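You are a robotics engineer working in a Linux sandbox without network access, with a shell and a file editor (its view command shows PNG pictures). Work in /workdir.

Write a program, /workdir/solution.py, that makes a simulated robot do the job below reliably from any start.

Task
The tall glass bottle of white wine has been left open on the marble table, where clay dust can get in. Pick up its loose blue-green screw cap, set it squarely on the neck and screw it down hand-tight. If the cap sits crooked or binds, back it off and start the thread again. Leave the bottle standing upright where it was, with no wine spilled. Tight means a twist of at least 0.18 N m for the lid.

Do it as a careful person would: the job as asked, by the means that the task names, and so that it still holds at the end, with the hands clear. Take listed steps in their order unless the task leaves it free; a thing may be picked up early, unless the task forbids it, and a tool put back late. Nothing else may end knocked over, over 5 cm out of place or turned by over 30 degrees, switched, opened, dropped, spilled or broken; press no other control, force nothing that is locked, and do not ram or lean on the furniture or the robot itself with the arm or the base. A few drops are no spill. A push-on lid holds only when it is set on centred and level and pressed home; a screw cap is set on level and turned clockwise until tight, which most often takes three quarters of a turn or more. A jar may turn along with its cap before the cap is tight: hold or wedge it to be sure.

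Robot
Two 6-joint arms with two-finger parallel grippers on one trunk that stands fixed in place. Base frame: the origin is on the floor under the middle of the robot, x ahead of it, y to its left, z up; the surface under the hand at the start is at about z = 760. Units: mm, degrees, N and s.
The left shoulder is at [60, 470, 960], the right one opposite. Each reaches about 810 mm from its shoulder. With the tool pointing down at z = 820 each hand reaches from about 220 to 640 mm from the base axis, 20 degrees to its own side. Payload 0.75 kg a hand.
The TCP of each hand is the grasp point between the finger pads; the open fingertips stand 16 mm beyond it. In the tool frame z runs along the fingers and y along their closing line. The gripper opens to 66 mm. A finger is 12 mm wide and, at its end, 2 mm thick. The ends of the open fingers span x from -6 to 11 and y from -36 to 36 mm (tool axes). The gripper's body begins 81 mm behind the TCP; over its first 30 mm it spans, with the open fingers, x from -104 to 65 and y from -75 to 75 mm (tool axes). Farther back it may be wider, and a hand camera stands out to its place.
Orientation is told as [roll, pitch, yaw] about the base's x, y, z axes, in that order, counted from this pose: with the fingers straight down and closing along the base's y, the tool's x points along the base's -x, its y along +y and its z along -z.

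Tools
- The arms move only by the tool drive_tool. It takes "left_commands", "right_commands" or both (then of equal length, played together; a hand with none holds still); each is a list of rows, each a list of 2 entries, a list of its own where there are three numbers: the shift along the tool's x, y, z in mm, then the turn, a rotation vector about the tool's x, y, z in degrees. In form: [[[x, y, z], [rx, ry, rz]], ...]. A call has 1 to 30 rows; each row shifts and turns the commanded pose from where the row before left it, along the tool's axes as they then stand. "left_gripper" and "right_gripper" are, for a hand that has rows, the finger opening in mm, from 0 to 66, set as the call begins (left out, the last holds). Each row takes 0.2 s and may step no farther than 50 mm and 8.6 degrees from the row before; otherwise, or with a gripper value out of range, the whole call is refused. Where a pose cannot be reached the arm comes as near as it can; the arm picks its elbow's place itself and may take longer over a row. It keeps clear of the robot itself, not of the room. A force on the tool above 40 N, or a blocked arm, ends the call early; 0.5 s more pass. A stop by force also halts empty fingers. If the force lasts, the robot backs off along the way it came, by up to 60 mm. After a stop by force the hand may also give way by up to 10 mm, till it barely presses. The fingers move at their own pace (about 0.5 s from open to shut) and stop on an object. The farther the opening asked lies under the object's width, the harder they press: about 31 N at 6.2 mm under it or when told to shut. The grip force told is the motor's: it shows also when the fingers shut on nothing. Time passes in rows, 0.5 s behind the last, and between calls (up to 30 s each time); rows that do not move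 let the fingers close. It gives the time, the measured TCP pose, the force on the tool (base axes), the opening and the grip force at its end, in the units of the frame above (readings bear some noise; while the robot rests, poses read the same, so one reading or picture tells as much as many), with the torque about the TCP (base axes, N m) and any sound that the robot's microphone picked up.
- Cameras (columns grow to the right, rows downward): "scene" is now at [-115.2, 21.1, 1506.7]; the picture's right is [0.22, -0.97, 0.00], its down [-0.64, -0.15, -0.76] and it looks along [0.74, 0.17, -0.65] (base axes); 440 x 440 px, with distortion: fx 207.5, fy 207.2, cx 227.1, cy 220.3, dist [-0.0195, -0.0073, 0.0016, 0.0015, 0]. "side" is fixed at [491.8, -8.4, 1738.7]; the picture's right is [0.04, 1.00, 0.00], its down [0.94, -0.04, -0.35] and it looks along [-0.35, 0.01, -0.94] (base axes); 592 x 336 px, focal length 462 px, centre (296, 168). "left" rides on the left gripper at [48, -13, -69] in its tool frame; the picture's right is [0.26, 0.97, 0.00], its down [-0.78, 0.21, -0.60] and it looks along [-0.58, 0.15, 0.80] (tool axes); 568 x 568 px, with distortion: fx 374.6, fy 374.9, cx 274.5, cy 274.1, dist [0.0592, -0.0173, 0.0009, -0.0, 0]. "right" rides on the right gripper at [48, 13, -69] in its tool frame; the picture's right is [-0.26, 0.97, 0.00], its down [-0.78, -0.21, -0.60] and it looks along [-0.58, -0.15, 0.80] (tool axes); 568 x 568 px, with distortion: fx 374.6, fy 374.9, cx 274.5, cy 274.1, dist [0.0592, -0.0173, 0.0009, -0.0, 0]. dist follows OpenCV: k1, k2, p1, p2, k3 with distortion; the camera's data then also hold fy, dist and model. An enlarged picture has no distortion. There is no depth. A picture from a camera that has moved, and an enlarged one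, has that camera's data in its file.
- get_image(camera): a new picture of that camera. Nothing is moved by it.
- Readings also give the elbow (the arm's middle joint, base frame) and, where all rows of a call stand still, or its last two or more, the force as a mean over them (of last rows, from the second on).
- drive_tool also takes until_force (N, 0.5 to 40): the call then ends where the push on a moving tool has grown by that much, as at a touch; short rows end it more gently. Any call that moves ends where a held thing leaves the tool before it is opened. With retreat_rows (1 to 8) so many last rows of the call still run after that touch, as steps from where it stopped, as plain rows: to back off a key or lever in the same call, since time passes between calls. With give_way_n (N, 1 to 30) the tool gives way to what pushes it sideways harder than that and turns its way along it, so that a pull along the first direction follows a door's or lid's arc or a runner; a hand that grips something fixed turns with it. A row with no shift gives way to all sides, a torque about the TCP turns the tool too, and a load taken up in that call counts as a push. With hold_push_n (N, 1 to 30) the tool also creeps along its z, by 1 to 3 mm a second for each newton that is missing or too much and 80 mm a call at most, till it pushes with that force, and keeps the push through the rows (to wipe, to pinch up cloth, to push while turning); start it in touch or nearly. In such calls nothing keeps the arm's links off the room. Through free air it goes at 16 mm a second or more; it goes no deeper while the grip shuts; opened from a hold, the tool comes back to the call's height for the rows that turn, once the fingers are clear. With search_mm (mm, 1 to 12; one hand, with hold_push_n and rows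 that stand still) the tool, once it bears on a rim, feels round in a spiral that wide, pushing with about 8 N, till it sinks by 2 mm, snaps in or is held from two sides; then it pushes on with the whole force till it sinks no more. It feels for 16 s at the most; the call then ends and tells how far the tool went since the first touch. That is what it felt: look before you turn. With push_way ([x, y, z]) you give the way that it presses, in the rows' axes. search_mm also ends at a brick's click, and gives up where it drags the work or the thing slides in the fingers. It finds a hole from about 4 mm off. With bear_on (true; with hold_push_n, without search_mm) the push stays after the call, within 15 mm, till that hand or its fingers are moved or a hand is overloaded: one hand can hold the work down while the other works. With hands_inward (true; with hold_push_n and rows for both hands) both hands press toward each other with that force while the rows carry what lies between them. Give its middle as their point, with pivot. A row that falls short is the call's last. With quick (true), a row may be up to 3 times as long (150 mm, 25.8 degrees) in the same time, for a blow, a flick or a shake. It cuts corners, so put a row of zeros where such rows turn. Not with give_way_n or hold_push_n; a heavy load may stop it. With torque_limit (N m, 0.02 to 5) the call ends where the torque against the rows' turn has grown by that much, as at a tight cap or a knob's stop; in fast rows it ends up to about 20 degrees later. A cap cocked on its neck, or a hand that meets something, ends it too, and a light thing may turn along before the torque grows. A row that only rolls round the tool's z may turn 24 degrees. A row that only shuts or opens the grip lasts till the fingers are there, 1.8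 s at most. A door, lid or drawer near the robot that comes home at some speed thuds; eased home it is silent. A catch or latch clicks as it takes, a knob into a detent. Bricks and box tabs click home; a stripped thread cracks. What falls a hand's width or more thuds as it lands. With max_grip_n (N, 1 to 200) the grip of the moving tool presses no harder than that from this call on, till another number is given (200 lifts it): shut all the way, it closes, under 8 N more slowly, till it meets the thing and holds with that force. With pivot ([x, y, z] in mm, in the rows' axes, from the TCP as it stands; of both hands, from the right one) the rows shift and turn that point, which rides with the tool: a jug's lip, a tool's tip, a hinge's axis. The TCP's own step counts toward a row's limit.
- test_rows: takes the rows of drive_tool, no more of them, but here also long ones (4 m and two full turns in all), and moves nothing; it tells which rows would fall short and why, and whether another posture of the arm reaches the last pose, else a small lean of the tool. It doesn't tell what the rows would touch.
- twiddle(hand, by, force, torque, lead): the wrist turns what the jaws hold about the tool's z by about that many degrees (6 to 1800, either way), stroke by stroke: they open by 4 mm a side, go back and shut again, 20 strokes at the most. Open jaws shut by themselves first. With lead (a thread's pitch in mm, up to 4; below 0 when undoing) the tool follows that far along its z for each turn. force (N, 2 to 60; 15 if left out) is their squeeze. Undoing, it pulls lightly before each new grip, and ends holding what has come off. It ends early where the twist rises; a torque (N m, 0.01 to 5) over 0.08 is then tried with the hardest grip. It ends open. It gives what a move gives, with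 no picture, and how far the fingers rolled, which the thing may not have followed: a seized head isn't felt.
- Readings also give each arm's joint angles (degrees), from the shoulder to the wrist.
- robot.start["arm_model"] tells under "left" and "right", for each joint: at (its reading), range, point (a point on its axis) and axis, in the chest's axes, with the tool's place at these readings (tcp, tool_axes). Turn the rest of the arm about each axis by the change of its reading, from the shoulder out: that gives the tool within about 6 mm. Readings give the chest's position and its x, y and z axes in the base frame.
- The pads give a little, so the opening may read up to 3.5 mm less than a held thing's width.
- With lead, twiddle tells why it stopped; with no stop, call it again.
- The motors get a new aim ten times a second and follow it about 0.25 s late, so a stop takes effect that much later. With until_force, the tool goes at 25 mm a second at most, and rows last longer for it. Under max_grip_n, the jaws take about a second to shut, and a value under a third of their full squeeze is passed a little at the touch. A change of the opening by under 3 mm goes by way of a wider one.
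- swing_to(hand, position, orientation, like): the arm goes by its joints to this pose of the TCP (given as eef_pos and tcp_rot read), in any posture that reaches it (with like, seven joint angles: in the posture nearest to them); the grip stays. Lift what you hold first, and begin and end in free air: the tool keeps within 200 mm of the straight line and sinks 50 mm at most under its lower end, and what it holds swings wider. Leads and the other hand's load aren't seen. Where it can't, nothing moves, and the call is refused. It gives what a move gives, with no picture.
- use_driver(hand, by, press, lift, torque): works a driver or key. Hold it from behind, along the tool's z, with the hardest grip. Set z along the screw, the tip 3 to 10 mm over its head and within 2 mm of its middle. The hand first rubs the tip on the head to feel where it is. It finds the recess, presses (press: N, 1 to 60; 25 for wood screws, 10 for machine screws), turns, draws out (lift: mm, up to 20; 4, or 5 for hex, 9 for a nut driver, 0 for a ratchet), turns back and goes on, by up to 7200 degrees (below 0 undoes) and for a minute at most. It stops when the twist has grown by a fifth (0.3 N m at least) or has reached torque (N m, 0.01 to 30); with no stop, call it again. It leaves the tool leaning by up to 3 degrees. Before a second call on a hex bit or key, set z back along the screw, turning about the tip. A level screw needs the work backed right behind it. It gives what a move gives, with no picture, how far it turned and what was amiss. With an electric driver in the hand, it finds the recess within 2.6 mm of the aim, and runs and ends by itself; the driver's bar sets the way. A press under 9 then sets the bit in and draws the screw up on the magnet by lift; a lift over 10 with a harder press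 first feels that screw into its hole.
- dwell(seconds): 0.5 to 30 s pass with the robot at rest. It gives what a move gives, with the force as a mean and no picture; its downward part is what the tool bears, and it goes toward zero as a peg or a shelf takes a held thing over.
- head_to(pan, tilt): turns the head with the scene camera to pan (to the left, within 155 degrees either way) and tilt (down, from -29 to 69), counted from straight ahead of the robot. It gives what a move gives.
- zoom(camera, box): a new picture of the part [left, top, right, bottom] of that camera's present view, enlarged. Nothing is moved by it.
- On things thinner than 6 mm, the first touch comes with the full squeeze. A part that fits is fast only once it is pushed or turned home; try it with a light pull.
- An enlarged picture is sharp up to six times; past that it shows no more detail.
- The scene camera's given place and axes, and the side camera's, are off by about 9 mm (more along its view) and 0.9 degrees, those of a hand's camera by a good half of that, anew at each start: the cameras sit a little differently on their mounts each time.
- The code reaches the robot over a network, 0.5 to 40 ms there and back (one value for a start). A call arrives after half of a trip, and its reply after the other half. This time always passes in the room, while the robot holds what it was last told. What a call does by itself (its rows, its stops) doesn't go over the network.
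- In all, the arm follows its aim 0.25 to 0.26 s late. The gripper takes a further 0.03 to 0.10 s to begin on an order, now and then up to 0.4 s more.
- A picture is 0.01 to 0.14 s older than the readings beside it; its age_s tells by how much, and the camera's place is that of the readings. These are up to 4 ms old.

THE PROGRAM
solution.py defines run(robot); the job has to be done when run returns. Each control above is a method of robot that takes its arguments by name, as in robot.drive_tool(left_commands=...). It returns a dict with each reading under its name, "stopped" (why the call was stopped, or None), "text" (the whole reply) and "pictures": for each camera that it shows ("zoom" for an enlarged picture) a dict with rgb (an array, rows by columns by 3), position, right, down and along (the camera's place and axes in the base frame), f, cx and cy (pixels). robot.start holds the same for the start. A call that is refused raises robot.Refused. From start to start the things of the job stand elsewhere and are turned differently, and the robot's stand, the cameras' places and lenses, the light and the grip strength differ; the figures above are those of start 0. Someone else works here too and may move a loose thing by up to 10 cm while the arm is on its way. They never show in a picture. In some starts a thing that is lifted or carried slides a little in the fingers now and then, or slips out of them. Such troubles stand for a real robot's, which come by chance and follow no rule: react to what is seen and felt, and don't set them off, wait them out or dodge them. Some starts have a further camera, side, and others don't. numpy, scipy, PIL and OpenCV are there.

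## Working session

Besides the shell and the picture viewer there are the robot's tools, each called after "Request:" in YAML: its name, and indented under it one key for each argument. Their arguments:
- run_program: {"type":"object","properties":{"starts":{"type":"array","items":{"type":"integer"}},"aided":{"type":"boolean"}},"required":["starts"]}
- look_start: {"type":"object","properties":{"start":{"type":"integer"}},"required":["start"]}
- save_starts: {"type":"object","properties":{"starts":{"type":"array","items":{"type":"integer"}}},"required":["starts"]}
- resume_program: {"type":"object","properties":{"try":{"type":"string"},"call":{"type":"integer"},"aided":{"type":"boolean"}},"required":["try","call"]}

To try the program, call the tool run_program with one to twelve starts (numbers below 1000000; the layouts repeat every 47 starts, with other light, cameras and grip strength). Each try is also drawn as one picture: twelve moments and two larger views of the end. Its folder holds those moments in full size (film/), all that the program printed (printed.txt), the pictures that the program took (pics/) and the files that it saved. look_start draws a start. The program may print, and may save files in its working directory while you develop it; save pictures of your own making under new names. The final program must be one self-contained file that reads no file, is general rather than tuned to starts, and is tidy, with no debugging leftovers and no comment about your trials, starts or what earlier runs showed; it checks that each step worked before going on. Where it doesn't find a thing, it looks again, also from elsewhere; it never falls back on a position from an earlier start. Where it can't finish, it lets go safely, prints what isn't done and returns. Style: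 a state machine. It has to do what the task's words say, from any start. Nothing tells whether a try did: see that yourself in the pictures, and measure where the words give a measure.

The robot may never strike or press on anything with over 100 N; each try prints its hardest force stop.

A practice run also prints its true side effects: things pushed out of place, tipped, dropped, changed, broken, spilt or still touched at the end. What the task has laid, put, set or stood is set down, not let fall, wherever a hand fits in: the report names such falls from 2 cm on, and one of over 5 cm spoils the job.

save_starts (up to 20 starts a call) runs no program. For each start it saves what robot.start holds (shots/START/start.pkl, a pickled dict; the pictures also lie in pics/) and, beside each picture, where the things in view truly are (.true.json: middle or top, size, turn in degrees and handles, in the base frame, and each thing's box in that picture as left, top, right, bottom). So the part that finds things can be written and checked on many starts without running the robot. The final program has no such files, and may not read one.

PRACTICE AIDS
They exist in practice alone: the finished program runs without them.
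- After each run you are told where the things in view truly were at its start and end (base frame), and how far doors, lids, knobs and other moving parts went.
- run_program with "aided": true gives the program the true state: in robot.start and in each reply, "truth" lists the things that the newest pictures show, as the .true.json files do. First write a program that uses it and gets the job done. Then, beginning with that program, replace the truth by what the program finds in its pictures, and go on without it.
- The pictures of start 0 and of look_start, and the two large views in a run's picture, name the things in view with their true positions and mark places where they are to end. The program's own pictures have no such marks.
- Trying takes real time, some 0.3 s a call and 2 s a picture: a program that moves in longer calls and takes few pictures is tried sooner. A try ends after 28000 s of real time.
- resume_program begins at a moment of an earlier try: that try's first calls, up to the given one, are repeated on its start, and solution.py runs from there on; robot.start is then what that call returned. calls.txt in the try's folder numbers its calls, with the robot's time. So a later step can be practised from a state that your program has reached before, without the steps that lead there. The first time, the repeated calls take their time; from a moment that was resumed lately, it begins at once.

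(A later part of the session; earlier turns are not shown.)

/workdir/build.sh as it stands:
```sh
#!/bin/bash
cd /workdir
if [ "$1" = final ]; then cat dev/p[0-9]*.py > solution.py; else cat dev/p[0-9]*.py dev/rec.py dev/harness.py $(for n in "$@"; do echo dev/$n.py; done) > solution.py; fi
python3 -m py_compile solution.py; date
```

Request:
run_program:
  starts: [142,145,147]
  aided: true

```text
start 142: the program ran to its end; ended at 212 s after 222 calls; force stops 0; side effects: none; picture: runs/044_start142/film.png
truly, at the start (base frame, mm): white wine bottle middle [395.0, 4.0, 908.0], turned -171.0 degrees; small spray bottle trigger middle [543.0, 548.0, 940.0], turned to -0.0 degrees (shut 0.0, open 20.0); small spray bottle middle [549.0, 519.0, 872.0], turned -80.0 degrees; lid middle [370.0, -70.0, 772.0], turned 180.0 degrees; stirring stick middle [579.0, -80.0, 853.0], turned -177.0 degrees; glaze brush middle [571.0, -70.0, 854.0], turned -174.0 degrees
truly, at the end (base frame, mm): white wine bottle middle [395.0, 3.0, 908.0], turned -171.0 degrees; lid middle [395.0, 3.0, 1048.0], turned -71.0 degrees; small spray bottle trigger middle [543.0, 548.0, 940.0], turned to -0.0 degrees (shut 0.0, open 20.0); small spray bottle middle [549.0, 519.0, 872.0], turned -80.0 degrees; banding wheel top middle [610.0, -290.0, 817.0], turned to 0.0 degrees (shut 0.0, open 360.0); round paintbrush middle [666.0, 332.0, 847.0], turned -148.0 degrees; filbert paintbrush middle [682.0, 345.0, 858.0], turned -141.0 degrees; small round sponge middle [560.0, 360.0, 774.0]; stirring stick middle [579.0, -80.0, 853.0], turned -177.0 degrees; bisque tile middle [550.0, 220.0, 764.0], turned -176.0 degrees; liner paintbrush middle [699.0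, 338.0, 850.0], turned -132.0 degrees; flat paintbrush middle [691.0, 339.0, 830.0], turned -144.0 degrees; flat paintbrush middle [705.0, 325.0, 845.0], turned -169.0 degrees; glaze jar lid middle [580.0, 70.0, 844.0], turned -90.0 degrees; banding wheel middle [610.0, -290.0, 781.0], turned 180.0 degrees; mop paintbrush middle [700.0, 278.0, 829.0], turned -162.0 degrees
truly, parts that move: small spray bottle trigger turns from 0 (shut) to 20 (open) degrees: -0 at the start, -0 to -0 on the way, -0 at the end; banding wheel top turns from 0 (shut) to 360 (open) degrees: 0 at the start, 0 to 0 on the way, 0 at the end
pick: the cap on the table is not where it was
done: the cap is screwed down tight and the bottle stands upright

start 145: the program ran to its end; ended at 224 s after 239 calls; force stops 0; side effects: none; picture: runs/044_start145/film.png
truly, at the start (base frame, mm): white wine bottle middle [402.0, 67.0, 908.0], turned 128.0 degrees; lid middle [370.0, -120.0, 772.0], turned 180.0 degrees; stirring stick middle [579.0, -130.0, 853.0], turned -177.0 degrees; glaze brush middle [571.0, -120.0, 854.0], turned -174.0 degrees; glaze jar lid middle [580.0, 20.0, 844.0], turned -90.0 degrees
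truly, at the end (base frame, mm): white wine bottle middle [401.0, 66.0, 908.0], turned 124.0 degrees; lid middle [401.0, 66.0, 1047.0], turned -96.0 degrees; small spray bottle trigger middle [543.0, 498.0, 940.0], turned to -0.0 degrees (shut 0.0, open 20.0); small spray bottle middle [549.0, 469.0, 872.0], turned -80.0 degrees; round paintbrush middle [666.0, 282.0, 847.0], turned -148.0 degrees; filbert paintbrush middle [682.0, 295.0, 858.0], turned -141.0 degrees; small round sponge middle [560.0, 310.0, 774.0]; stirring stick middle [579.0, -130.0, 853.0], turned -177.0 degrees; banding wheel top middle [610.0, -340.0, 817.0], turned to 0.0 degrees (shut 0.0, open 360.0); liner paintbrush middle [699.0, 288.0, 850.0], turned -132.0 degrees; glaze brush middle [571.0, -120.0, 854.0], turned -174.0 degrees; flat paintbrush middle [691.0, 289.0, 830.0], turned -144.0 degrees; flat paintbrush middle [705.0, 275.0, 845.0], turned -169.0 degrees; bisque tile middle [550.0, 170.0, 764.0], turned -176.0 degrees; mop paintbrush middle [700.0, 228.0, 829.0], turned -162.0 degrees; round paintbrush middle [705.0, 270.0, 834.0], turned -117.0 degrees
truly, parts that move: small spray bottle trigger turns from 0 (shut) to 20 (open) degrees: -0 at the start, -0 to -0 on the way, -0 at the end; banding wheel top turns from 0 (shut) to 360 (open) degrees: 0 at the start, 0 to 0 on the way, 0 at the end
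approach: the bottle has been moved
done: the cap is screwed down tight and the bottle stands upright

start 147: the program ran to its end; ended at 220 s after 216 calls; force stops 0; side effects: none; picture: runs/044_start147/film.png
truly, at the start (base frame, mm): white wine bottle middle [388.0, 191.0, 908.0], turned -158.0 degrees; unfired clay tile middle [450.0, -535.0, 765.0], turned 174.0 degrees; calliper leg middle [329.0, -647.0, 766.0], turned to 0.0 degrees (shut 0.0, open 60.0); calliper wing nut middle [255.0, -670.0, 774.0], turned to 0.0 degrees (shut 0.0, open 180.0); glaze jar lid middle [580.0, 120.0, 844.0], turned -90.0 degrees
truly, at the end (base frame, mm): white wine bottle middle [388.0, 190.0, 908.0], turned -159.0 degrees; lid middle [388.0, 191.0, 1047.0], turned -132.0 degrees; small spray bottle trigger middle [543.0, 599.0, 940.0], turned to -0.0 degrees (shut 0.0, open 20.0); banding wheel top middle [610.0, -240.0, 817.0], turned to 0.0 degrees (shut 0.0, open 360.0); round paintbrush middle [666.0, 382.0, 847.0], turned -148.0 degrees; glaze jar lid middle [580.0, 120.0, 844.0], turned -90.0 degrees; filbert paintbrush middle [681.0, 396.0, 858.0], turned -141.0 degrees; bisque tile middle [550.0, 270.0, 764.0], turned -176.0 degrees; small spray bottle middle [548.0, 569.0, 872.0], turned -80.0 degrees; small round sponge middle [560.0, 410.0, 774.0]; liner paintbrush middle [699.0, 389.0, 850.0], turned -132.0 degrees; mop paintbrush middle [700.0, 329.0, 829.0], turned -162.0 degrees; flat paintbrush middle [705.0, 375.0, 845.0], turned -169.0 degrees; flat paintbrush middle [691.0, 389.0, 830.0], turned -144.0 degrees; detail paintbrush middle [714.0, 341.0, 849.0], turned -125.0 degrees; banding wheel middle [610.0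, -240.0, 781.0], turned 180.0 degrees
truly, parts that move: calliper leg turns from 0 (shut) to 60 (open) degrees: 0 at the start, 0 to 0 on the way, 0 at the end; calliper wing nut turns from 0 (shut) to 180 (open) degrees: 0 at the start, 0 to 0 on the way, 0 at the end; banding wheel top turns from 0 (shut) to 360 (open) degrees: 0 at the start, 0 to 0 on the way, 0 at the end; small spray bottle trigger turns from 0 (shut) to 20 (open) degrees: -0 at the start, -0 to -0 on the way, -0 at the end
carry: the bottle has been moved
done: the cap is screwed down tight and the bottle stands upright
```

```bash
cd /workdir && ./build.sh final && wc -l solution.py && awk 'length>120{print FILENAME": "FNR": "length}' solution.py; grep -n -i -E "truth|aided|debug|trial|pickle|open\(|\.save|imwrite|TODO|start [0-9]|layout|earlier|_say|sleep" solution.py; grep -n "#" solution.py; grep -n "print(" solution.py; python3 /tmp/sig.py 2>&1 | tail -5; cp solution.py /tmp/solution_final_v1.py
```

```text
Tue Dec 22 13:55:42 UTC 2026
1929 solution.py
28:# ---------------------------------------------------------------- geometry
222:# ---------------------------------------------------------------- self-calibration
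379:# ---------------------------------------------------------------- the robot
609:# ---------------------------------------------------------------- the things
617:SEAT_DEPTH, SNUG_DEPTH, TIGHT_DEPTH = 17.2, 18.9, 20.2    # how far the cap covers the neck along its thread
695:# ---------------------------------------------------------------- vision
697:GOOD_MATCH, FAIR_MATCH = 0.4, 0.27    # for a thing in full view, and for a cap between the fingers
967:# ---------------------------------------------------------------- planning
976:HOLD_DEPTH, MOST_TIP = 53.0, 15    # the bottle rights itself from a tip of up to about 17
978:LEANS_AND_RESERVES = (45, 30), (53, 30), (53, 10)    # of the capper's fingers, and of its arm's reach
1274:# ---------------------------------------------------------------- the job
1276:# Hand poses high over the table: bearing and distance from the shoulder, height, the fingers' way, lean and roll.
1283:FEWEST_SIGHTINGS = 15                  # in a typical picture, for the calibration to be trusted
1284:TIGHT_TWIST, FIRM_TWIST = 0.3, 0.22    # in one reading, and as the mean of three
1286:LOOSE_TILT = 15                        # beyond this a cap counts as fallen over or hanging askew
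1289:MOST_VISITS, MOST_BUMPS = 12, 2        # of any one state, and stops by force, before the job is given up
1299:        self.held = None      # the cap in the capper's tool frame, while that carries it
1300:        self.neck = None      # the mouth where the helper's camera places it
1301:        self.mouth = None     # the mouth where the capper has to aim
1302:        self.tip = 0.0        # how far the bottle is tipped toward the helper
1303:        self.turned = 0.0     # how far the cap has been turned on since it was set on the neck
1306:        self.misses = []      # where the cap has landed on the rim, counted from the mouth
1321:    # ------------------------------------------------------------ states
1575:    # ------------------------------------------------------------ looking
1680:    # ------------------------------------------------------------ moving
1744:            self.tip = 0.0    # the bottle is never tipped so far that it would not right itself
1318:                print(f"{state.__name__}: {trouble}")
1334:            print("too few of the room's features agree between the pictures")
1444:                print("the cap has turned in the fingers")
1461:            print("the cap did not go down on the neck")
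1474:            print("the cap sits crooked")
1489:        print("the cap binds")
1511:            print("the cap binds, or its thread has not caught")
1564:        print("done: the cap is screwed down tight and the bottle stands upright")
1571:                print(trouble)
1572:        print("not done: " + ("the last look at the bottle failed" if self.tight else
star 1104 holding_pose(mouth, *plan.hold) [['mouth', 'towards', 'lean', 'tip']]
star 1839 holding_pose(self.neck.p, *hold) [['mouth', 'towards', 'lean', 'tip']]
star 1120 holding_pose(mouth, *hold) [['mouth', 'towards', 'lean', 'tip']]
star 1187 self.pick(*plan.grasp, cap, mouth) [['hand', 'lean', 'cap', 'mouth'], []]
star 1824 self.planner.pick(*grasp, place, self.bottle.p) [['hand', 'lean', 'cap', 'mouth'], []]
```

Request:
run_program:
  starts: [155,156,157,158,159,160,161,162,163,164,165,166]

```text
start 155: the program ran to its end; ended at 223 s after 241 calls; force stops 0; side effects: none; picture: runs/045_start155/film.png
truly, at the start (base frame, mm): white wine bottle middle [379.0, 41.0, 908.0], turned -5.0 degrees; lid middle [370.0, -70.0, 772.0], turned -180.0 degrees; stirring stick middle [579.0, -80.0, 853.0], turned -177.0 degrees; glaze brush middle [571.0, -70.0, 854.0], turned -174.0 degrees; glaze jar lid middle [580.0, 70.0, 844.0], turned -90.0 degrees
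truly, at the end (base frame, mm): white wine bottle middle [379.0, 41.0, 908.0], turned -4.0 degrees; lid middle [379.0, 41.0, 1048.0], turned -58.0 degrees; small spray bottle trigger middle [543.0, 549.0, 940.0], turned to -0.0 degrees (shut 0.0, open 20.0); small spray bottle middle [548.0, 519.0, 872.0], turned -80.0 degrees; round paintbrush middle [666.0, 332.0, 847.0], turned -148.0 degrees; banding wheel top middle [610.0, -290.0, 817.0], turned to 0.0 degrees (shut 0.0, open 360.0); filbert paintbrush middle [681.0, 346.0, 858.0], turned -141.0 degrees; small round sponge middle [560.0, 360.0, 774.0]; liner paintbrush middle [699.0, 339.0, 850.0], turned -132.0 degrees; stirring stick middle [579.0, -80.0, 853.0], turned -177.0 degrees; bisque tile middle [550.0, 220.0, 764.0], turned -176.0 degrees; flat paintbrush middle [691.0, 339.0, 830.0], turned -144.0 degrees; flat paintbrush middle [705.0, 325.0, 845.0], turned -169.0 degrees; mop paintbrush middle [700.0, 279.0, 829.0], turned -162.0 degrees; glaze jar lid middle [580.0, 70.0, 844.0], turned -90.0 degrees; detail paintbrush middle [714.0, 291.0, 849.0], turned -125.0 degrees
truly, parts that move: small spray bottle trigger turns from 0 (shut) to 20 (open) degrees: -0 at the start, -0 to -0 on the way, -0 at the end; banding wheel top turns from 0 (shut) to 360 (open) degrees: 0 at the start, 0 to 0 on the way, 0 at the end
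the cap did not go down on the neck
done: the cap is screwed down tight and the bottle stands upright

start 156: the program ran to its end; ended at 212 s after 229 calls; force stops 0; side effects: none; picture: runs/045_start156/film.png
truly, at the start (base frame, mm): white wine bottle middle [401.0, 25.0, 908.0], turned -58.0 degrees; lid middle [370.0, -120.0, 772.0], turned 180.0 degrees; stirring stick middle [579.0, -130.0, 853.0], turned -177.0 degrees; glaze jar lid middle [580.0, 20.0, 844.0], turned -90.0 degrees; glaze brush middle [571.0, -120.0, 854.0], turned -174.0 degrees
truly, at the end (base frame, mm): white wine bottle middle [399.0, 24.0, 908.0], turned -59.0 degrees; small spray bottle trigger middle [543.0, 498.0, 940.0], turned to -0.0 degrees (shut 0.0, open 20.0); lid middle [399.0, 24.0, 1048.0], turned -68.0 degrees; small spray bottle middle [549.0, 469.0, 872.0], turned -80.0 degrees; banding wheel top middle [610.0, -340.0, 817.0], turned to 0.0 degrees (shut 0.0, open 360.0); stirring stick middle [579.0, -130.0, 853.0], turned -177.0 degrees; round paintbrush middle [666.0, 282.0, 847.0], turned -148.0 degrees; filbert paintbrush middle [682.0, 295.0, 858.0], turned -141.0 degrees; glaze brush middle [571.0, -120.0, 854.0], turned -174.0 degrees; small round sponge middle [560.0, 310.0, 774.0]; liner paintbrush middle [699.0, 288.0, 850.0], turned -132.0 degrees; flat paintbrush middle [691.0, 289.0, 830.0], turned -144.0 degrees; flat paintbrush middle [705.0, 275.0, 845.0], turned -169.0 degrees; banding wheel middle [610.0, -340.0, 781.0], turned 180.0 degrees; mop paintbrush middle [700.0, 228.0, 829.0], turned -162.0 degrees; round paintbrush middle [705.0, 270.0, 834.0], turned -117.0 degrees
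truly, parts that move: small spray bottle trigger turns from 0 (shut) to 20 (open) degrees: -0 at the start, -0 to -0 on the way, -0 at the end; banding wheel top turns from 0 (shut) to 360 (open) degrees: 0 at the start, 0 to 0 on the way, 0 at the end
done: the cap is screwed down tight and the bottle stands upright

start 157: the program ran to its end; ended at 213 s after 225 calls; force stops 0; side effects: none; picture: runs/045_start157/film.png
truly, at the start (base frame, mm): white wine bottle middle [405.0, 2.0, 908.0], turned 131.0 degrees; small spray bottle trigger middle [543.0, 498.0, 940.0], turned to -0.0 degrees (shut 0.0, open 20.0); small spray bottle middle [549.0, 469.0, 872.0], turned -80.0 degrees; lid middle [370.0, -120.0, 772.0], turned 180.0 degrees; stirring stick middle [579.0, -130.0, 853.0], turned -177.0 degrees; glaze brush middle [571.0, -120.0, 854.0], turned -174.0 degrees; bottle cap middle [580.0, 600.0, 829.0], turned -90.0 degrees
truly, at the end (base frame, mm): white wine bottle middle [405.0, 2.0, 908.0], turned 131.0 degrees; lid middle [405.0, 2.0, 1048.0], turned -59.0 degrees; small spray bottle middle [549.0, 469.0, 872.0], turned -80.0 degrees; banding wheel top middle [610.0, -340.0, 817.0], turned to 0.0 degrees (shut 0.0, open 360.0); round paintbrush middle [666.0, 282.0, 847.0], turned -148.0 degrees; stirring stick middle [579.0, -130.0, 853.0], turned -177.0 degrees; filbert paintbrush middle [682.0, 295.0, 858.0], turned -141.0 degrees; glaze brush middle [571.0, -120.0, 854.0], turned -174.0 degrees; small round sponge middle [560.0, 310.0, 774.0]; liner paintbrush middle [699.0, 288.0, 850.0], turned -132.0 degrees; flat paintbrush middle [691.0, 289.0, 830.0], turned -144.0 degrees; flat paintbrush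 middle [705.0, 275.0, 845.0], turned -169.0 degrees; banding wheel middle [610.0, -340.0, 781.0], turned 180.0 degrees; mop paintbrush middle [700.0, 228.0, 829.0], turned -162.0 degrees; round paintbrush middle [705.0, 270.0, 834.0], turned -117.0 degrees; bisque tile middle [550.0, 170.0, 764.0], turned -176.0 degrees
truly, parts that move: small spray bottle trigger turns from 0 (shut) to 20 (open) degrees: -0 at the start, -0 to -0 on the way, -0 at the end; banding wheel top turns from 0 (shut) to 360 (open) degrees: 0 at the start, 0 to 0 on the way, 0 at the end
done: the cap is screwed down tight and the bottle stands upright

start 158: the program ran to its end; ended at 196 s after 206 calls; force stops 0; side effects: none; picture: runs/045_start158/film.png
truly, at the start (base frame, mm): white wine bottle middle [380.0, 29.0, 908.0], turned 98.0 degrees; lid middle [370.0, -70.0, 772.0], turned 180.0 degrees; stirring stick middle [579.0, -80.0, 853.0], turned -177.0 degrees; glaze jar lid middle [580.0, 70.0, 844.0], turned -90.0 degrees; glaze brush middle [571.0, -70.0, 854.0], turned -174.0 degrees
truly, at the end (base frame, mm): white wine bottle middle [379.0, 28.0, 908.0], turned 97.0 degrees; lid middle [379.0, 28.0, 1047.0], turned -63.0 degrees; small spray bottle trigger middle [543.0, 548.0, 940.0], turned to -0.0 degrees (shut 0.0, open 20.0); banding wheel top middle [610.0, -290.0, 817.0], turned to 0.0 degrees (shut 0.0, open 360.0); small spray bottle middle [549.0, 519.0, 872.0], turned -80.0 degrees; round paintbrush middle [666.0, 332.0, 847.0], turned -148.0 degrees; filbert paintbrush middle [682.0, 345.0, 858.0], turned -141.0 degrees; small round sponge middle [560.0, 360.0, 774.0]; stirring stick middle [579.0, -80.0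, 853.0], turned -177.0 degrees; liner paintbrush middle [699.0, 338.0, 850.0], turned -132.0 degrees; bisque tile middle [550.0, 220.0, 764.0], turned -176.0 degrees; flat paintbrush middle [691.0, 339.0, 830.0], turned -144.0 degrees; banding wheel middle [610.0, -290.0, 781.0], turned 180.0 degrees; glaze brush middle [571.0, -70.0, 854.0], turned -174.0 degrees; flat paintbrush middle [705.0, 325.0, 845.0], turned -169.0 degrees; mop paintbrush middle [700.0, 278.0, 829.0], turned -162.0 degrees
truly, parts that move: banding wheel top turns from 0 (shut) to 360 (open) degrees: 0 at the start, 0 to 0 on the way, 0 at the end; small spray bottle trigger turns from 0 (shut) to 20 (open) degrees: -0 at the start, -0 to -0 on the way, -0 at the end
done: the cap is screwed down tight and the bottle stands upright

start 159: the program ran to its end; ended at 213 s after 231 calls; force stops 0; side effects: none; picture: runs/045_start159/film.png
truly, at the start (base frame, mm): white wine bottle middle [341.0, 59.0, 908.0], turned -20.0 degrees; lid middle [370.0, -70.0, 772.0], turned 180.0 degrees; glaze jar lid middle [580.0, 70.0, 844.0], turned -90.0 degrees; stirring stick middle [579.0, -80.0, 853.0], turned -177.0 degrees
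truly, at the end (base frame, mm): white wine bottle middle [341.0, 58.0, 908.0], turned -21.0 degrees; lid middle [341.0, 58.0, 1048.0], turned -58.0 degrees; small spray bottle trigger middle [543.0, 548.0, 940.0], turned to -0.0 degrees (shut 0.0, open 20.0); banding wheel top middle [610.0, -290.0, 817.0], turned to 0.0 degrees (shut 0.0, open 360.0); small spray bottle middle [549.0, 519.0, 872.0], turned -80.0 degrees; round paintbrush middle [666.0, 332.0, 847.0], turned -148.0 degrees; filbert paintbrush middle [682.0, 345.0, 858.0], turned -141.0 degrees; small round sponge middle [560.0, 360.0, 774.0]; stirring stick middle [579.0, -80.0, 853.0], turned -177.0 degrees; liner paintbrush middle [699.0, 338.0, 850.0], turned -132.0 degrees; bisque tile middle [550.0, 220.0, 764.0], turned -176.0 degrees; flat paintbrush middle [691.0, 339.0, 830.0], turned -144.0 degrees; flat paintbrush middle [705.0, 325.0, 845.0], turned -169.0 degrees; glaze jar lid middle [580.0, 70.0, 844.0], turned -90.0 degrees; mop paintbrush middle [700.0, 278.0, 829.0], turned -162.0 degrees; banding wheel middle [610.0, -290.0, 781.0], turned 180.0 degrees
truly, parts that move: small spray bottle trigger turns from 0 (shut) to 20 (open) degrees: -0 at the start, -0 to -0 on the way, -0 at the end; banding wheel top turns from 0 (shut) to 360 (open) degrees: 0 at the start, 0 to 0 on the way, 0 at the end
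done: the cap is screwed down tight and the bottle stands upright

start 160: the program ran to its end; ended at 202 s after 207 calls; force stops 0; side effects: none; picture: runs/045_start160/film.png
truly, at the start (base frame, mm): white wine bottle middle [362.0, 16.0, 908.0], turned -66.0 degrees; lid middle [370.0, -120.0, 772.0], turned 180.0 degrees; stirring stick middle [579.0, -130.0, 853.0], turned -177.0 degrees; glaze jar lid middle [580.0, 20.0, 844.0], turned -90.0 degrees
truly, at the end (base frame, mm): white wine bottle middle [362.0, 15.0, 908.0], turned -65.0 degrees; small spray bottle trigger middle [543.0, 498.0, 940.0], turned to -0.0 degrees (shut 0.0, open 20.0); lid middle [362.0, 15.0, 1048.0], turned -53.0 degrees; small spray bottle middle [549.0, 469.0, 872.0], turned -80.0 degrees; banding wheel top middle [610.0, -340.0, 817.0], turned to 0.0 degrees (shut 0.0, open 360.0); stirring stick middle [579.0, -130.0, 853.0], turned -177.0 degrees; round paintbrush middle [666.0, 282.0, 847.0], turned -148.0 degrees; filbert paintbrush middle [682.0, 295.0, 858.0], turned -141.0 degrees; glaze brush middle [571.0, -120.0, 854.0], turned -174.0 degrees; small round sponge middle [560.0, 310.0, 774.0]; liner paintbrush middle [699.0, 288.0, 850.0], turned -132.0 degrees; flat paintbrush middle [691.0, 289.0, 830.0], turned -144.0 degrees; flat paintbrush middle [705.0, 275.0, 845.0], turned -169.0 degrees; banding wheel middle [610.0, -340.0, 781.0], turned 180.0 degrees; mop paintbrush middle [700.0, 228.0, 829.0], turned -162.0 degrees; round paintbrush middle [705.0, 270.0, 834.0], turned -117.0 degrees
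truly, parts that move: small spray bottle trigger turns from 0 (shut) to 20 (open) degrees: -0 at the start, -0 to -0 on the way, -0 at the end; banding wheel top turns from 0 (shut) to 360 (open) degrees: 0 at the start, 0 to 0 on the way, 0 at the end
done: the cap is screwed down tight and the bottle stands upright

start 161: the program ran to its end; ended at 223 s after 234 calls; force stops 0; side effects: none; picture: runs/045_start161/film.png
truly, at the start (base frame, mm): white wine bottle middle [355.0, 93.0, 908.0], turned -120.0 degrees; lid middle [370.0, -70.0, 772.0], turned 180.0 degrees; glaze jar lid middle [580.0, 70.0, 844.0], turned -90.0 degrees; stirring stick middle [579.0, -80.0, 853.0], turned -177.0 degrees; glaze brush middle [571.0, -70.0, 854.0], turned -174.0 degrees
truly, at the end (base frame, mm): white wine bottle middle [355.0, 93.0, 908.0], turned -119.0 degrees; lid middle [355.0, 93.0, 1048.0], turned -65.0 degrees; small spray bottle trigger middle [543.0, 548.0, 940.0], turned to -0.0 degrees (shut 0.0, open 20.0); banding wheel top middle [610.0, -290.0, 817.0], turned to 0.0 degrees (shut 0.0, open 360.0); small spray bottle middle [549.0, 519.0, 872.0], turned -80.0 degrees; round paintbrush middle [666.0, 332.0, 847.0], turned -148.0 degrees; filbert paintbrush middle [682.0, 345.0, 858.0], turned -141.0 degrees; small round sponge middle [560.0, 360.0, 774.0]; stirring stick middle [579.0, -80.0, 853.0], turned -177.0 degrees; liner paintbrush middle [699.0, 338.0, 850.0], turned -132.0 degrees; bisque tile middle [550.0, 220.0, 764.0], turned -176.0 degrees; banding wheel middle [610.0, -290.0, 781.0], turned 180.0 degrees; flat paintbrush middle [691.0, 339.0, 830.0], turned -144.0 degrees; flat paintbrush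 middle [705.0, 325.0, 845.0], turned -169.0 degrees; glaze brush middle [571.0, -70.0, 854.0], turned -174.0 degrees; mop paintbrush middle [700.0, 278.0, 829.0], turned -162.0 degrees
truly, parts that move: small spray bottle trigger turns from 0 (shut) to 20 (open) degrees: -0 at the start, -0 to -0 on the way, -0 at the end; banding wheel top turns from 0 (shut) to 360 (open) degrees: 0 at the start, 0 to 0 on the way, 0 at the end
done: the cap is screwed down tight and the bottle stands upright

start 162: the program ran to its end; ended at 210 s after 225 calls; force stops 0; side effects: none; picture: runs/045_start162/film.png
truly, at the start (base frame, mm): white wine bottle middle [366.0, 79.0, 908.0], turned 129.0 degrees; lid middle [370.0, -70.0, 772.0], turned 180.0 degrees; stirring stick middle [579.0, -80.0, 853.0], turned -177.0 degrees; glaze brush middle [571.0, -70.0, 854.0], turned -174.0 degrees
truly, at the end (base frame, mm): white wine bottle middle [366.0, 79.0, 908.0], turned 127.0 degrees; lid middle [366.0, 79.0, 1047.0], turned -73.0 degrees; small spray bottle trigger middle [543.0, 548.0, 940.0], turned to -0.0 degrees (shut 0.0, open 20.0); small spray bottle middle [549.0, 519.0, 872.0], turned -80.0 degrees; banding wheel top middle [610.0, -290.0, 817.0], turned to 0.0 degrees (shut 0.0, open 360.0); round paintbrush middle [666.0, 332.0, 847.0], turned -148.0 degrees; filbert paintbrush middle [682.0, 345.0, 858.0], turned -141.0 degrees; small round sponge middle [560.0, 360.0, 774.0]; stirring stick middle [579.0, -80.0, 853.0], turned -177.0 degrees; liner paintbrush middle [699.0, 338.0, 850.0], turned -132.0 degrees; bisque tile middle [550.0, 220.0, 764.0], turned -176.0 degrees; flat paintbrush middle [691.0, 339.0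, 830.0], turned -144.0 degrees; flat paintbrush middle [705.0, 325.0, 845.0], turned -169.0 degrees; glaze jar lid middle [580.0, 70.0, 844.0], turned -90.0 degrees; banding wheel middle [610.0, -290.0, 781.0], turned 180.0 degrees; mop paintbrush middle [700.0, 278.0, 829.0], turned -162.0 degrees
truly, parts that move: small spray bottle trigger turns from 0 (shut) to 20 (open) degrees: -0 at the start, -0 to -0 on the way, -0 at the end; banding wheel top turns from 0 (shut) to 360 (open) degrees: 0 at the start, 0 to 0 on the way, 0 at the end
the cap did not go down on the neck
done: the cap is screwed down tight and the bottle stands upright

start 163: the program ran to its end; ended at 204 s after 216 calls; force stops 0; side effects: none; picture: runs/045_start163/film.png
truly, at the start (base frame, mm): white wine bottle middle [449.0, 33.0, 908.0], turned -14.0 degrees; lid middle [370.0, -70.0, 772.0], turned 180.0 degrees; glaze jar lid middle [580.0, 70.0, 844.0], turned -90.0 degrees; stirring stick middle [579.0, -80.0, 853.0], turned -177.0 degrees
truly, at the end (base frame, mm): white wine bottle middle [448.0, 33.0, 908.0], turned -15.0 degrees; lid middle [448.0, 33.0, 1048.0], turned -74.0 degrees; small spray bottle trigger middle [543.0, 548.0, 940.0], turned to -0.0 degrees (shut 0.0, open 20.0); small spray bottle middle [549.0, 519.0, 872.0], turned -80.0 degrees; banding wheel top middle [610.0, -290.0, 817.0], turned to 0.0 degrees (shut 0.0, open 360.0); round paintbrush middle [666.0, 332.0, 847.0], turned -148.0 degrees; filbert paintbrush middle [682.0, 345.0, 858.0], turned -141.0 degrees; small round sponge middle [560.0, 360.0, 774.0]; liner paintbrush middle [699.0, 338.0, 850.0], turned -132.0 degrees; stirring stick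 middle [579.0, -80.0, 853.0], turned -177.0 degrees; bisque tile middle [550.0, 220.0, 764.0], turned -176.0 degrees; flat paintbrush middle [691.0, 339.0, 830.0], turned -144.0 degrees; flat paintbrush middle [705.0, 325.0, 845.0], turned -169.0 degrees; mop paintbrush middle [700.0, 278.0, 829.0], turned -162.0 degrees; glaze jar lid middle [580.0, 70.0, 844.0], turned -90.0 degrees; banding wheel middle [610.0, -290.0, 781.0], turned 180.0 degrees
truly, parts that move: small spray bottle trigger turns from 0 (shut) to 20 (open) degrees: -0 at the start, -0 to -0 on the way, -0 at the end; banding wheel top turns from 0 (shut) to 360 (open) degrees: 0 at the start, 0 to 0 on the way, 0 at the end
done: the cap is screwed down tight and the bottle stands upright

start 164: the program ran to its end; ended at 211 s after 218 calls; force stops 0; side effects: none; picture: runs/045_start164/film.png
truly, at the start (base frame, mm): white wine bottle middle [392.0, 121.0, 908.0], turned 43.0 degrees; unfired clay tile middle [450.0, -585.0, 765.0], turned 174.0 degrees; glaze jar lid middle [580.0, 70.0, 844.0], turned -90.0 degrees
truly, at the end (base frame, mm): white wine bottle middle [392.0, 121.0, 908.0], turned 41.0 degrees; lid middle [392.0, 121.0, 1048.0], turned -123.0 degrees; small spray bottle middle [548.0, 519.0, 872.0], turned -80.0 degrees; round paintbrush middle [666.0, 332.0, 847.0], turned -148.0 degrees; banding wheel top middle [610.0, -290.0, 817.0], turned to 0.0 degrees (shut 0.0, open 360.0); filbert paintbrush middle [681.0, 346.0, 858.0], turned -141.0 degrees; small round sponge middle [560.0, 360.0, 774.0]; liner paintbrush middle [699.0, 339.0, 850.0], turned -132.0 degrees; bisque tile middle [550.0, 220.0, 764.0], turned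 -176.0 degrees; flat paintbrush middle [691.0, 339.0, 830.0], turned -144.0 degrees; stirring stick middle [579.0, -80.0, 853.0], turned -177.0 degrees; flat paintbrush middle [705.0, 325.0, 845.0], turned -169.0 degrees; glaze jar lid middle [580.0, 70.0, 844.0], turned -90.0 degrees; mop paintbrush middle [700.0, 279.0, 829.0], turned -162.0 degrees; detail paintbrush middle [714.0, 291.0, 849.0], turned -125.0 degrees; round paintbrush middle [705.0, 320.0, 834.0], turned -117.0 degrees
truly, parts that move: small spray bottle trigger turns from 0 (shut) to 20 (open) degrees: -0 at the start, -0 to -0 on the way, -0 at the end; banding wheel top turns from 0 (shut) to 360 (open) degrees: 0 at the start, 0 to 0 on the way, 0 at the end
done: the cap is screwed down tight and the bottle stands upright

start 165: the program ran to its end; ended at 208 s after 215 calls; force stops 0; side effects: none; picture: runs/045_start165/film.png
truly, at the start (base frame, mm): white wine bottle middle [418.0, 120.0, 908.0], turned 148.0 degrees; unfired clay tile middle [450.0, -585.0, 765.0], turned 174.0 degrees
truly, at the end (base frame, mm): white wine bottle middle [417.0, 118.0, 908.0], turned 140.0 degrees; lid middle [417.0, 118.0, 1048.0], turned -125.0 degrees; small spray bottle trigger middle [543.0, 549.0, 940.0], turned to -0.0 degrees (shut 0.0, open 20.0); small spray bottle middle [548.0, 519.0, 872.0], turned -80.0 degrees; banding wheel top middle [610.0, -290.0, 817.0], turned to 0.0 degrees (shut 0.0, open 360.0); round paintbrush middle [666.0, 332.0, 847.0], turned -148.0 degrees; filbert paintbrush middle [681.0, 346.0, 858.0], turned -141.0 degrees; small round sponge middle [560.0, 360.0, 774.0]; stirring stick middle [579.0, -80.0, 853.0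], turned -177.0 degrees; liner paintbrush middle [699.0, 339.0, 850.0], turned -132.0 degrees; bisque tile middle [550.0, 220.0, 764.0], turned -176.0 degrees; flat paintbrush middle [705.0, 325.0, 845.0], turned -169.0 degrees; mop paintbrush middle [700.0, 279.0, 829.0], turned -162.0 degrees; glaze brush middle [571.0, -70.0, 854.0], turned -174.0 degrees; glaze jar lid middle [580.0, 70.0, 844.0], turned -90.0 degrees; banding wheel middle [610.0, -290.0, 781.0], turned 180.0 degrees
truly, parts that move: small spray bottle trigger turns from 0 (shut) to 20 (open) degrees: -0 at the start, -0 to -0 on the way, -0 at the end; banding wheel top turns from 0 (shut) to 360 (open) degrees: 0 at the start, 0 to 0 on the way, 0 at the end
done: the cap is screwed down tight and the bottle stands upright

start 166: the program ran to its end; ended at 211 s after 226 calls; force stops 0; side effects: none; picture: runs/045_start166/film.png
truly, at the start (base frame, mm): white wine bottle middle [462.0, 14.0, 908.0], turned -64.0 degrees; lid middle [370.0, -70.0, 772.0], turned -180.0 degrees; glaze jar lid middle [580.0, 70.0, 844.0], turned -90.0 degrees; stirring stick middle [579.0, -80.0, 853.0], turned -177.0 degrees
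truly, at the end (base frame, mm): white wine bottle middle [462.0, 14.0, 908.0], turned -65.0 degrees; lid middle [462.0, 14.0, 1048.0], turned -89.0 degrees; small spray bottle trigger middle [543.0, 549.0, 940.0], turned to -0.0 degrees (shut 0.0, open 20.0); small spray bottle middle [548.0, 519.0, 872.0], turned -80.0 degrees; banding wheel top middle [610.0, -290.0, 817.0], turned to 0.0 degrees (shut 0.0, open 360.0); round paintbrush middle [666.0, 332.0, 847.0], turned -148.0 degrees; filbert paintbrush middle [681.0, 346.0, 858.0], turned -141.0 degrees; small round sponge middle [560.0, 360.0, 774.0]; bisque tile middle [550.0, 220.0, 764.0], turned -176.0 degrees; stirring stick middle [579.0, -80.0, 853.0], turned -177.0 degrees; liner paintbrush middle [699.0, 339.0, 850.0], turned -132.0 degrees; flat paintbrush middle [691.0, 339.0, 830.0], turned -144.0 degrees; glaze jar lid middle [580.0, 70.0, 844.0], turned -90.0 degrees; flat paintbrush middle [705.0, 325.0, 845.0], turned -169.0 degrees; mop paintbrush middle [700.0, 279.0, 829.0], turned -162.0 degrees; banding wheel middle [610.0, -290.0, 781.0], turned 180.0 degrees
truly, parts that move: small spray bottle trigger turns from 0 (shut) to 20 (open) degrees: -0 at the start, -0 to -0 on the way, -0 at the end; banding wheel top turns from 0 (shut) to 360 (open) degrees: 0 at the start, 0 to 0 on the way, 0 at the end
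done: the cap is screwed down tight and the bottle stands upright
```

View /workdir/runs/045_start162/film.png

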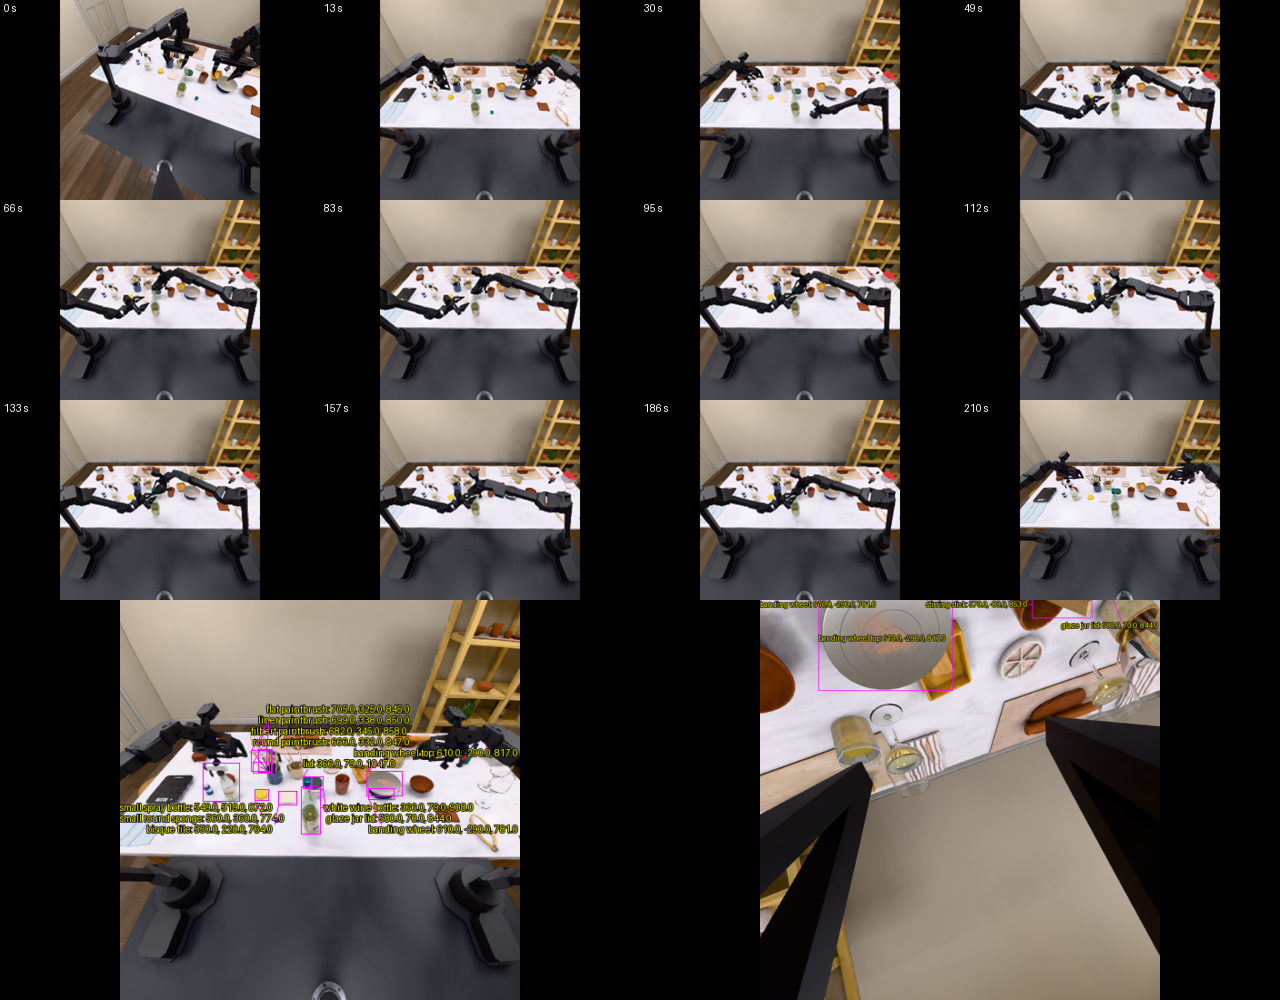

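```bash
cd /workdir; ls runs/045_start162 runs/045_start162/film; tail -40 runs/045_start162/calls.txt | cut -c1-200; cat tools/res.py | head -40
```

```text
runs/045_start162:
calls.txt
film
film.png
pics
printed.txt
solution.py

runs/045_start162/film:
00_0s.png
01_13s.png
02_30s.png
03_49s.png
04_66s.png
05_83s.png
06_95s.png
07_112s.png
08_133s.png
09_157s.png
10_186s.png
11_210s.png
186 164.2 s drive_tool
187 165.5 s drive_tool
188 166.4 s drive_tool
189 167.3 s drive_tool
190 168.3 s drive_tool
191 169.2 s drive_tool
192 170.1 s drive_tool
193 171.1 s drive_tool
194 172.1 s drive_tool
195 172.9 s drive_tool
196 174.7 s drive_tool
197 178.0 s drive_tool
198 178.0 s zoom
199 178.9 s drive_tool
200 180.2 s drive_tool
201 181.2 s drive_tool
202 182.2 s drive_tool
203 183.1 s drive_tool
204 183.8 s drive_tool
205 186.0 s drive_tool
206 188.1 s drive_tool
207 188.2 s zoom
208 189.1 s drive_tool
209 190.4 s drive_tool
210 191.4 s drive_tool
211 192.1 s drive_tool
212 193.4 s drive_tool
213 194.2 s drive_tool
214 195.5 s drive_tool
215 197.2 s drive_tool
216 198.9 s drive_tool
217 199.9 s drive_tool
218 199.9 s zoom
219 201.6 s drive_tool
220 204.8 s drive_tool
221 206.1 s drive_tool
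222 209.4 s drive_tool
223 209.5 s zoom
224 209.9 s zoom
225 210.0 s zoom
import sys,glob,re,os
for d in sorted(glob.glob(f'/workdir/runs/{sys.argv[1]}_start*'),key=lambda d:int(d.split('start')[1])):
    if not os.path.exists(d+'/diag.txt'): continue
    t=open(d+'/diag.txt').read();states=re.findall(r'^\[\d+\] ([A-Z_]{3,})',t,re.M)
    strokes=re.findall(r'stroke (\d+) (\w)',t)
    print(d.split('/')[-1],' '.join(s[:5].lower() for s in states[4:-1]),'| meas',t.count('measure_carried'),'|',' '.join(a+('!' if b=='T' else '') for a,b in strokes))
```

```bash
cd /workdir && cat > tools/endviews.py <<'E'
import sys,glob,re,cv2,numpy as np
tiles=[]
for d in sorted(sum((glob.glob(f'/workdir/runs/{r}_start*') for r in sys.argv[1:]),[]),key=lambda d:int(d.split('start')[1])):
    z=sorted(glob.glob(d+'/pics/*zoom*.png'),key=lambda f:int(re.findall(r'(\d+)_',f.split('/')[-1])[0]))
    im=cv2.resize(cv2.imread(z[-4]),(300,300));cv2.putText(im,d.split('start')[1],(5,22),0,0.7,(0,0,255),2);tiles.append(im)
while len(tiles)%4: tiles.append(np.zeros((300,300,3),np.uint8))
cv2.imwrite('/workdir/out/endviews.png',np.vstack([np.hstack(tiles[i:i+4]) for i in range(0,len(tiles),4)]))
E
ls runs/045_start162/pics | tail -12; python3 tools/endviews.py 045
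```

```text
225_zoom.json
225_zoom.png
235_zoom.json
235_zoom.png
247_zoom.json
247_zoom.png
253_zoom.json
253_zoom.png
254_zoom.json
254_zoom.png
255_zoom.json
255_zoom.png
```

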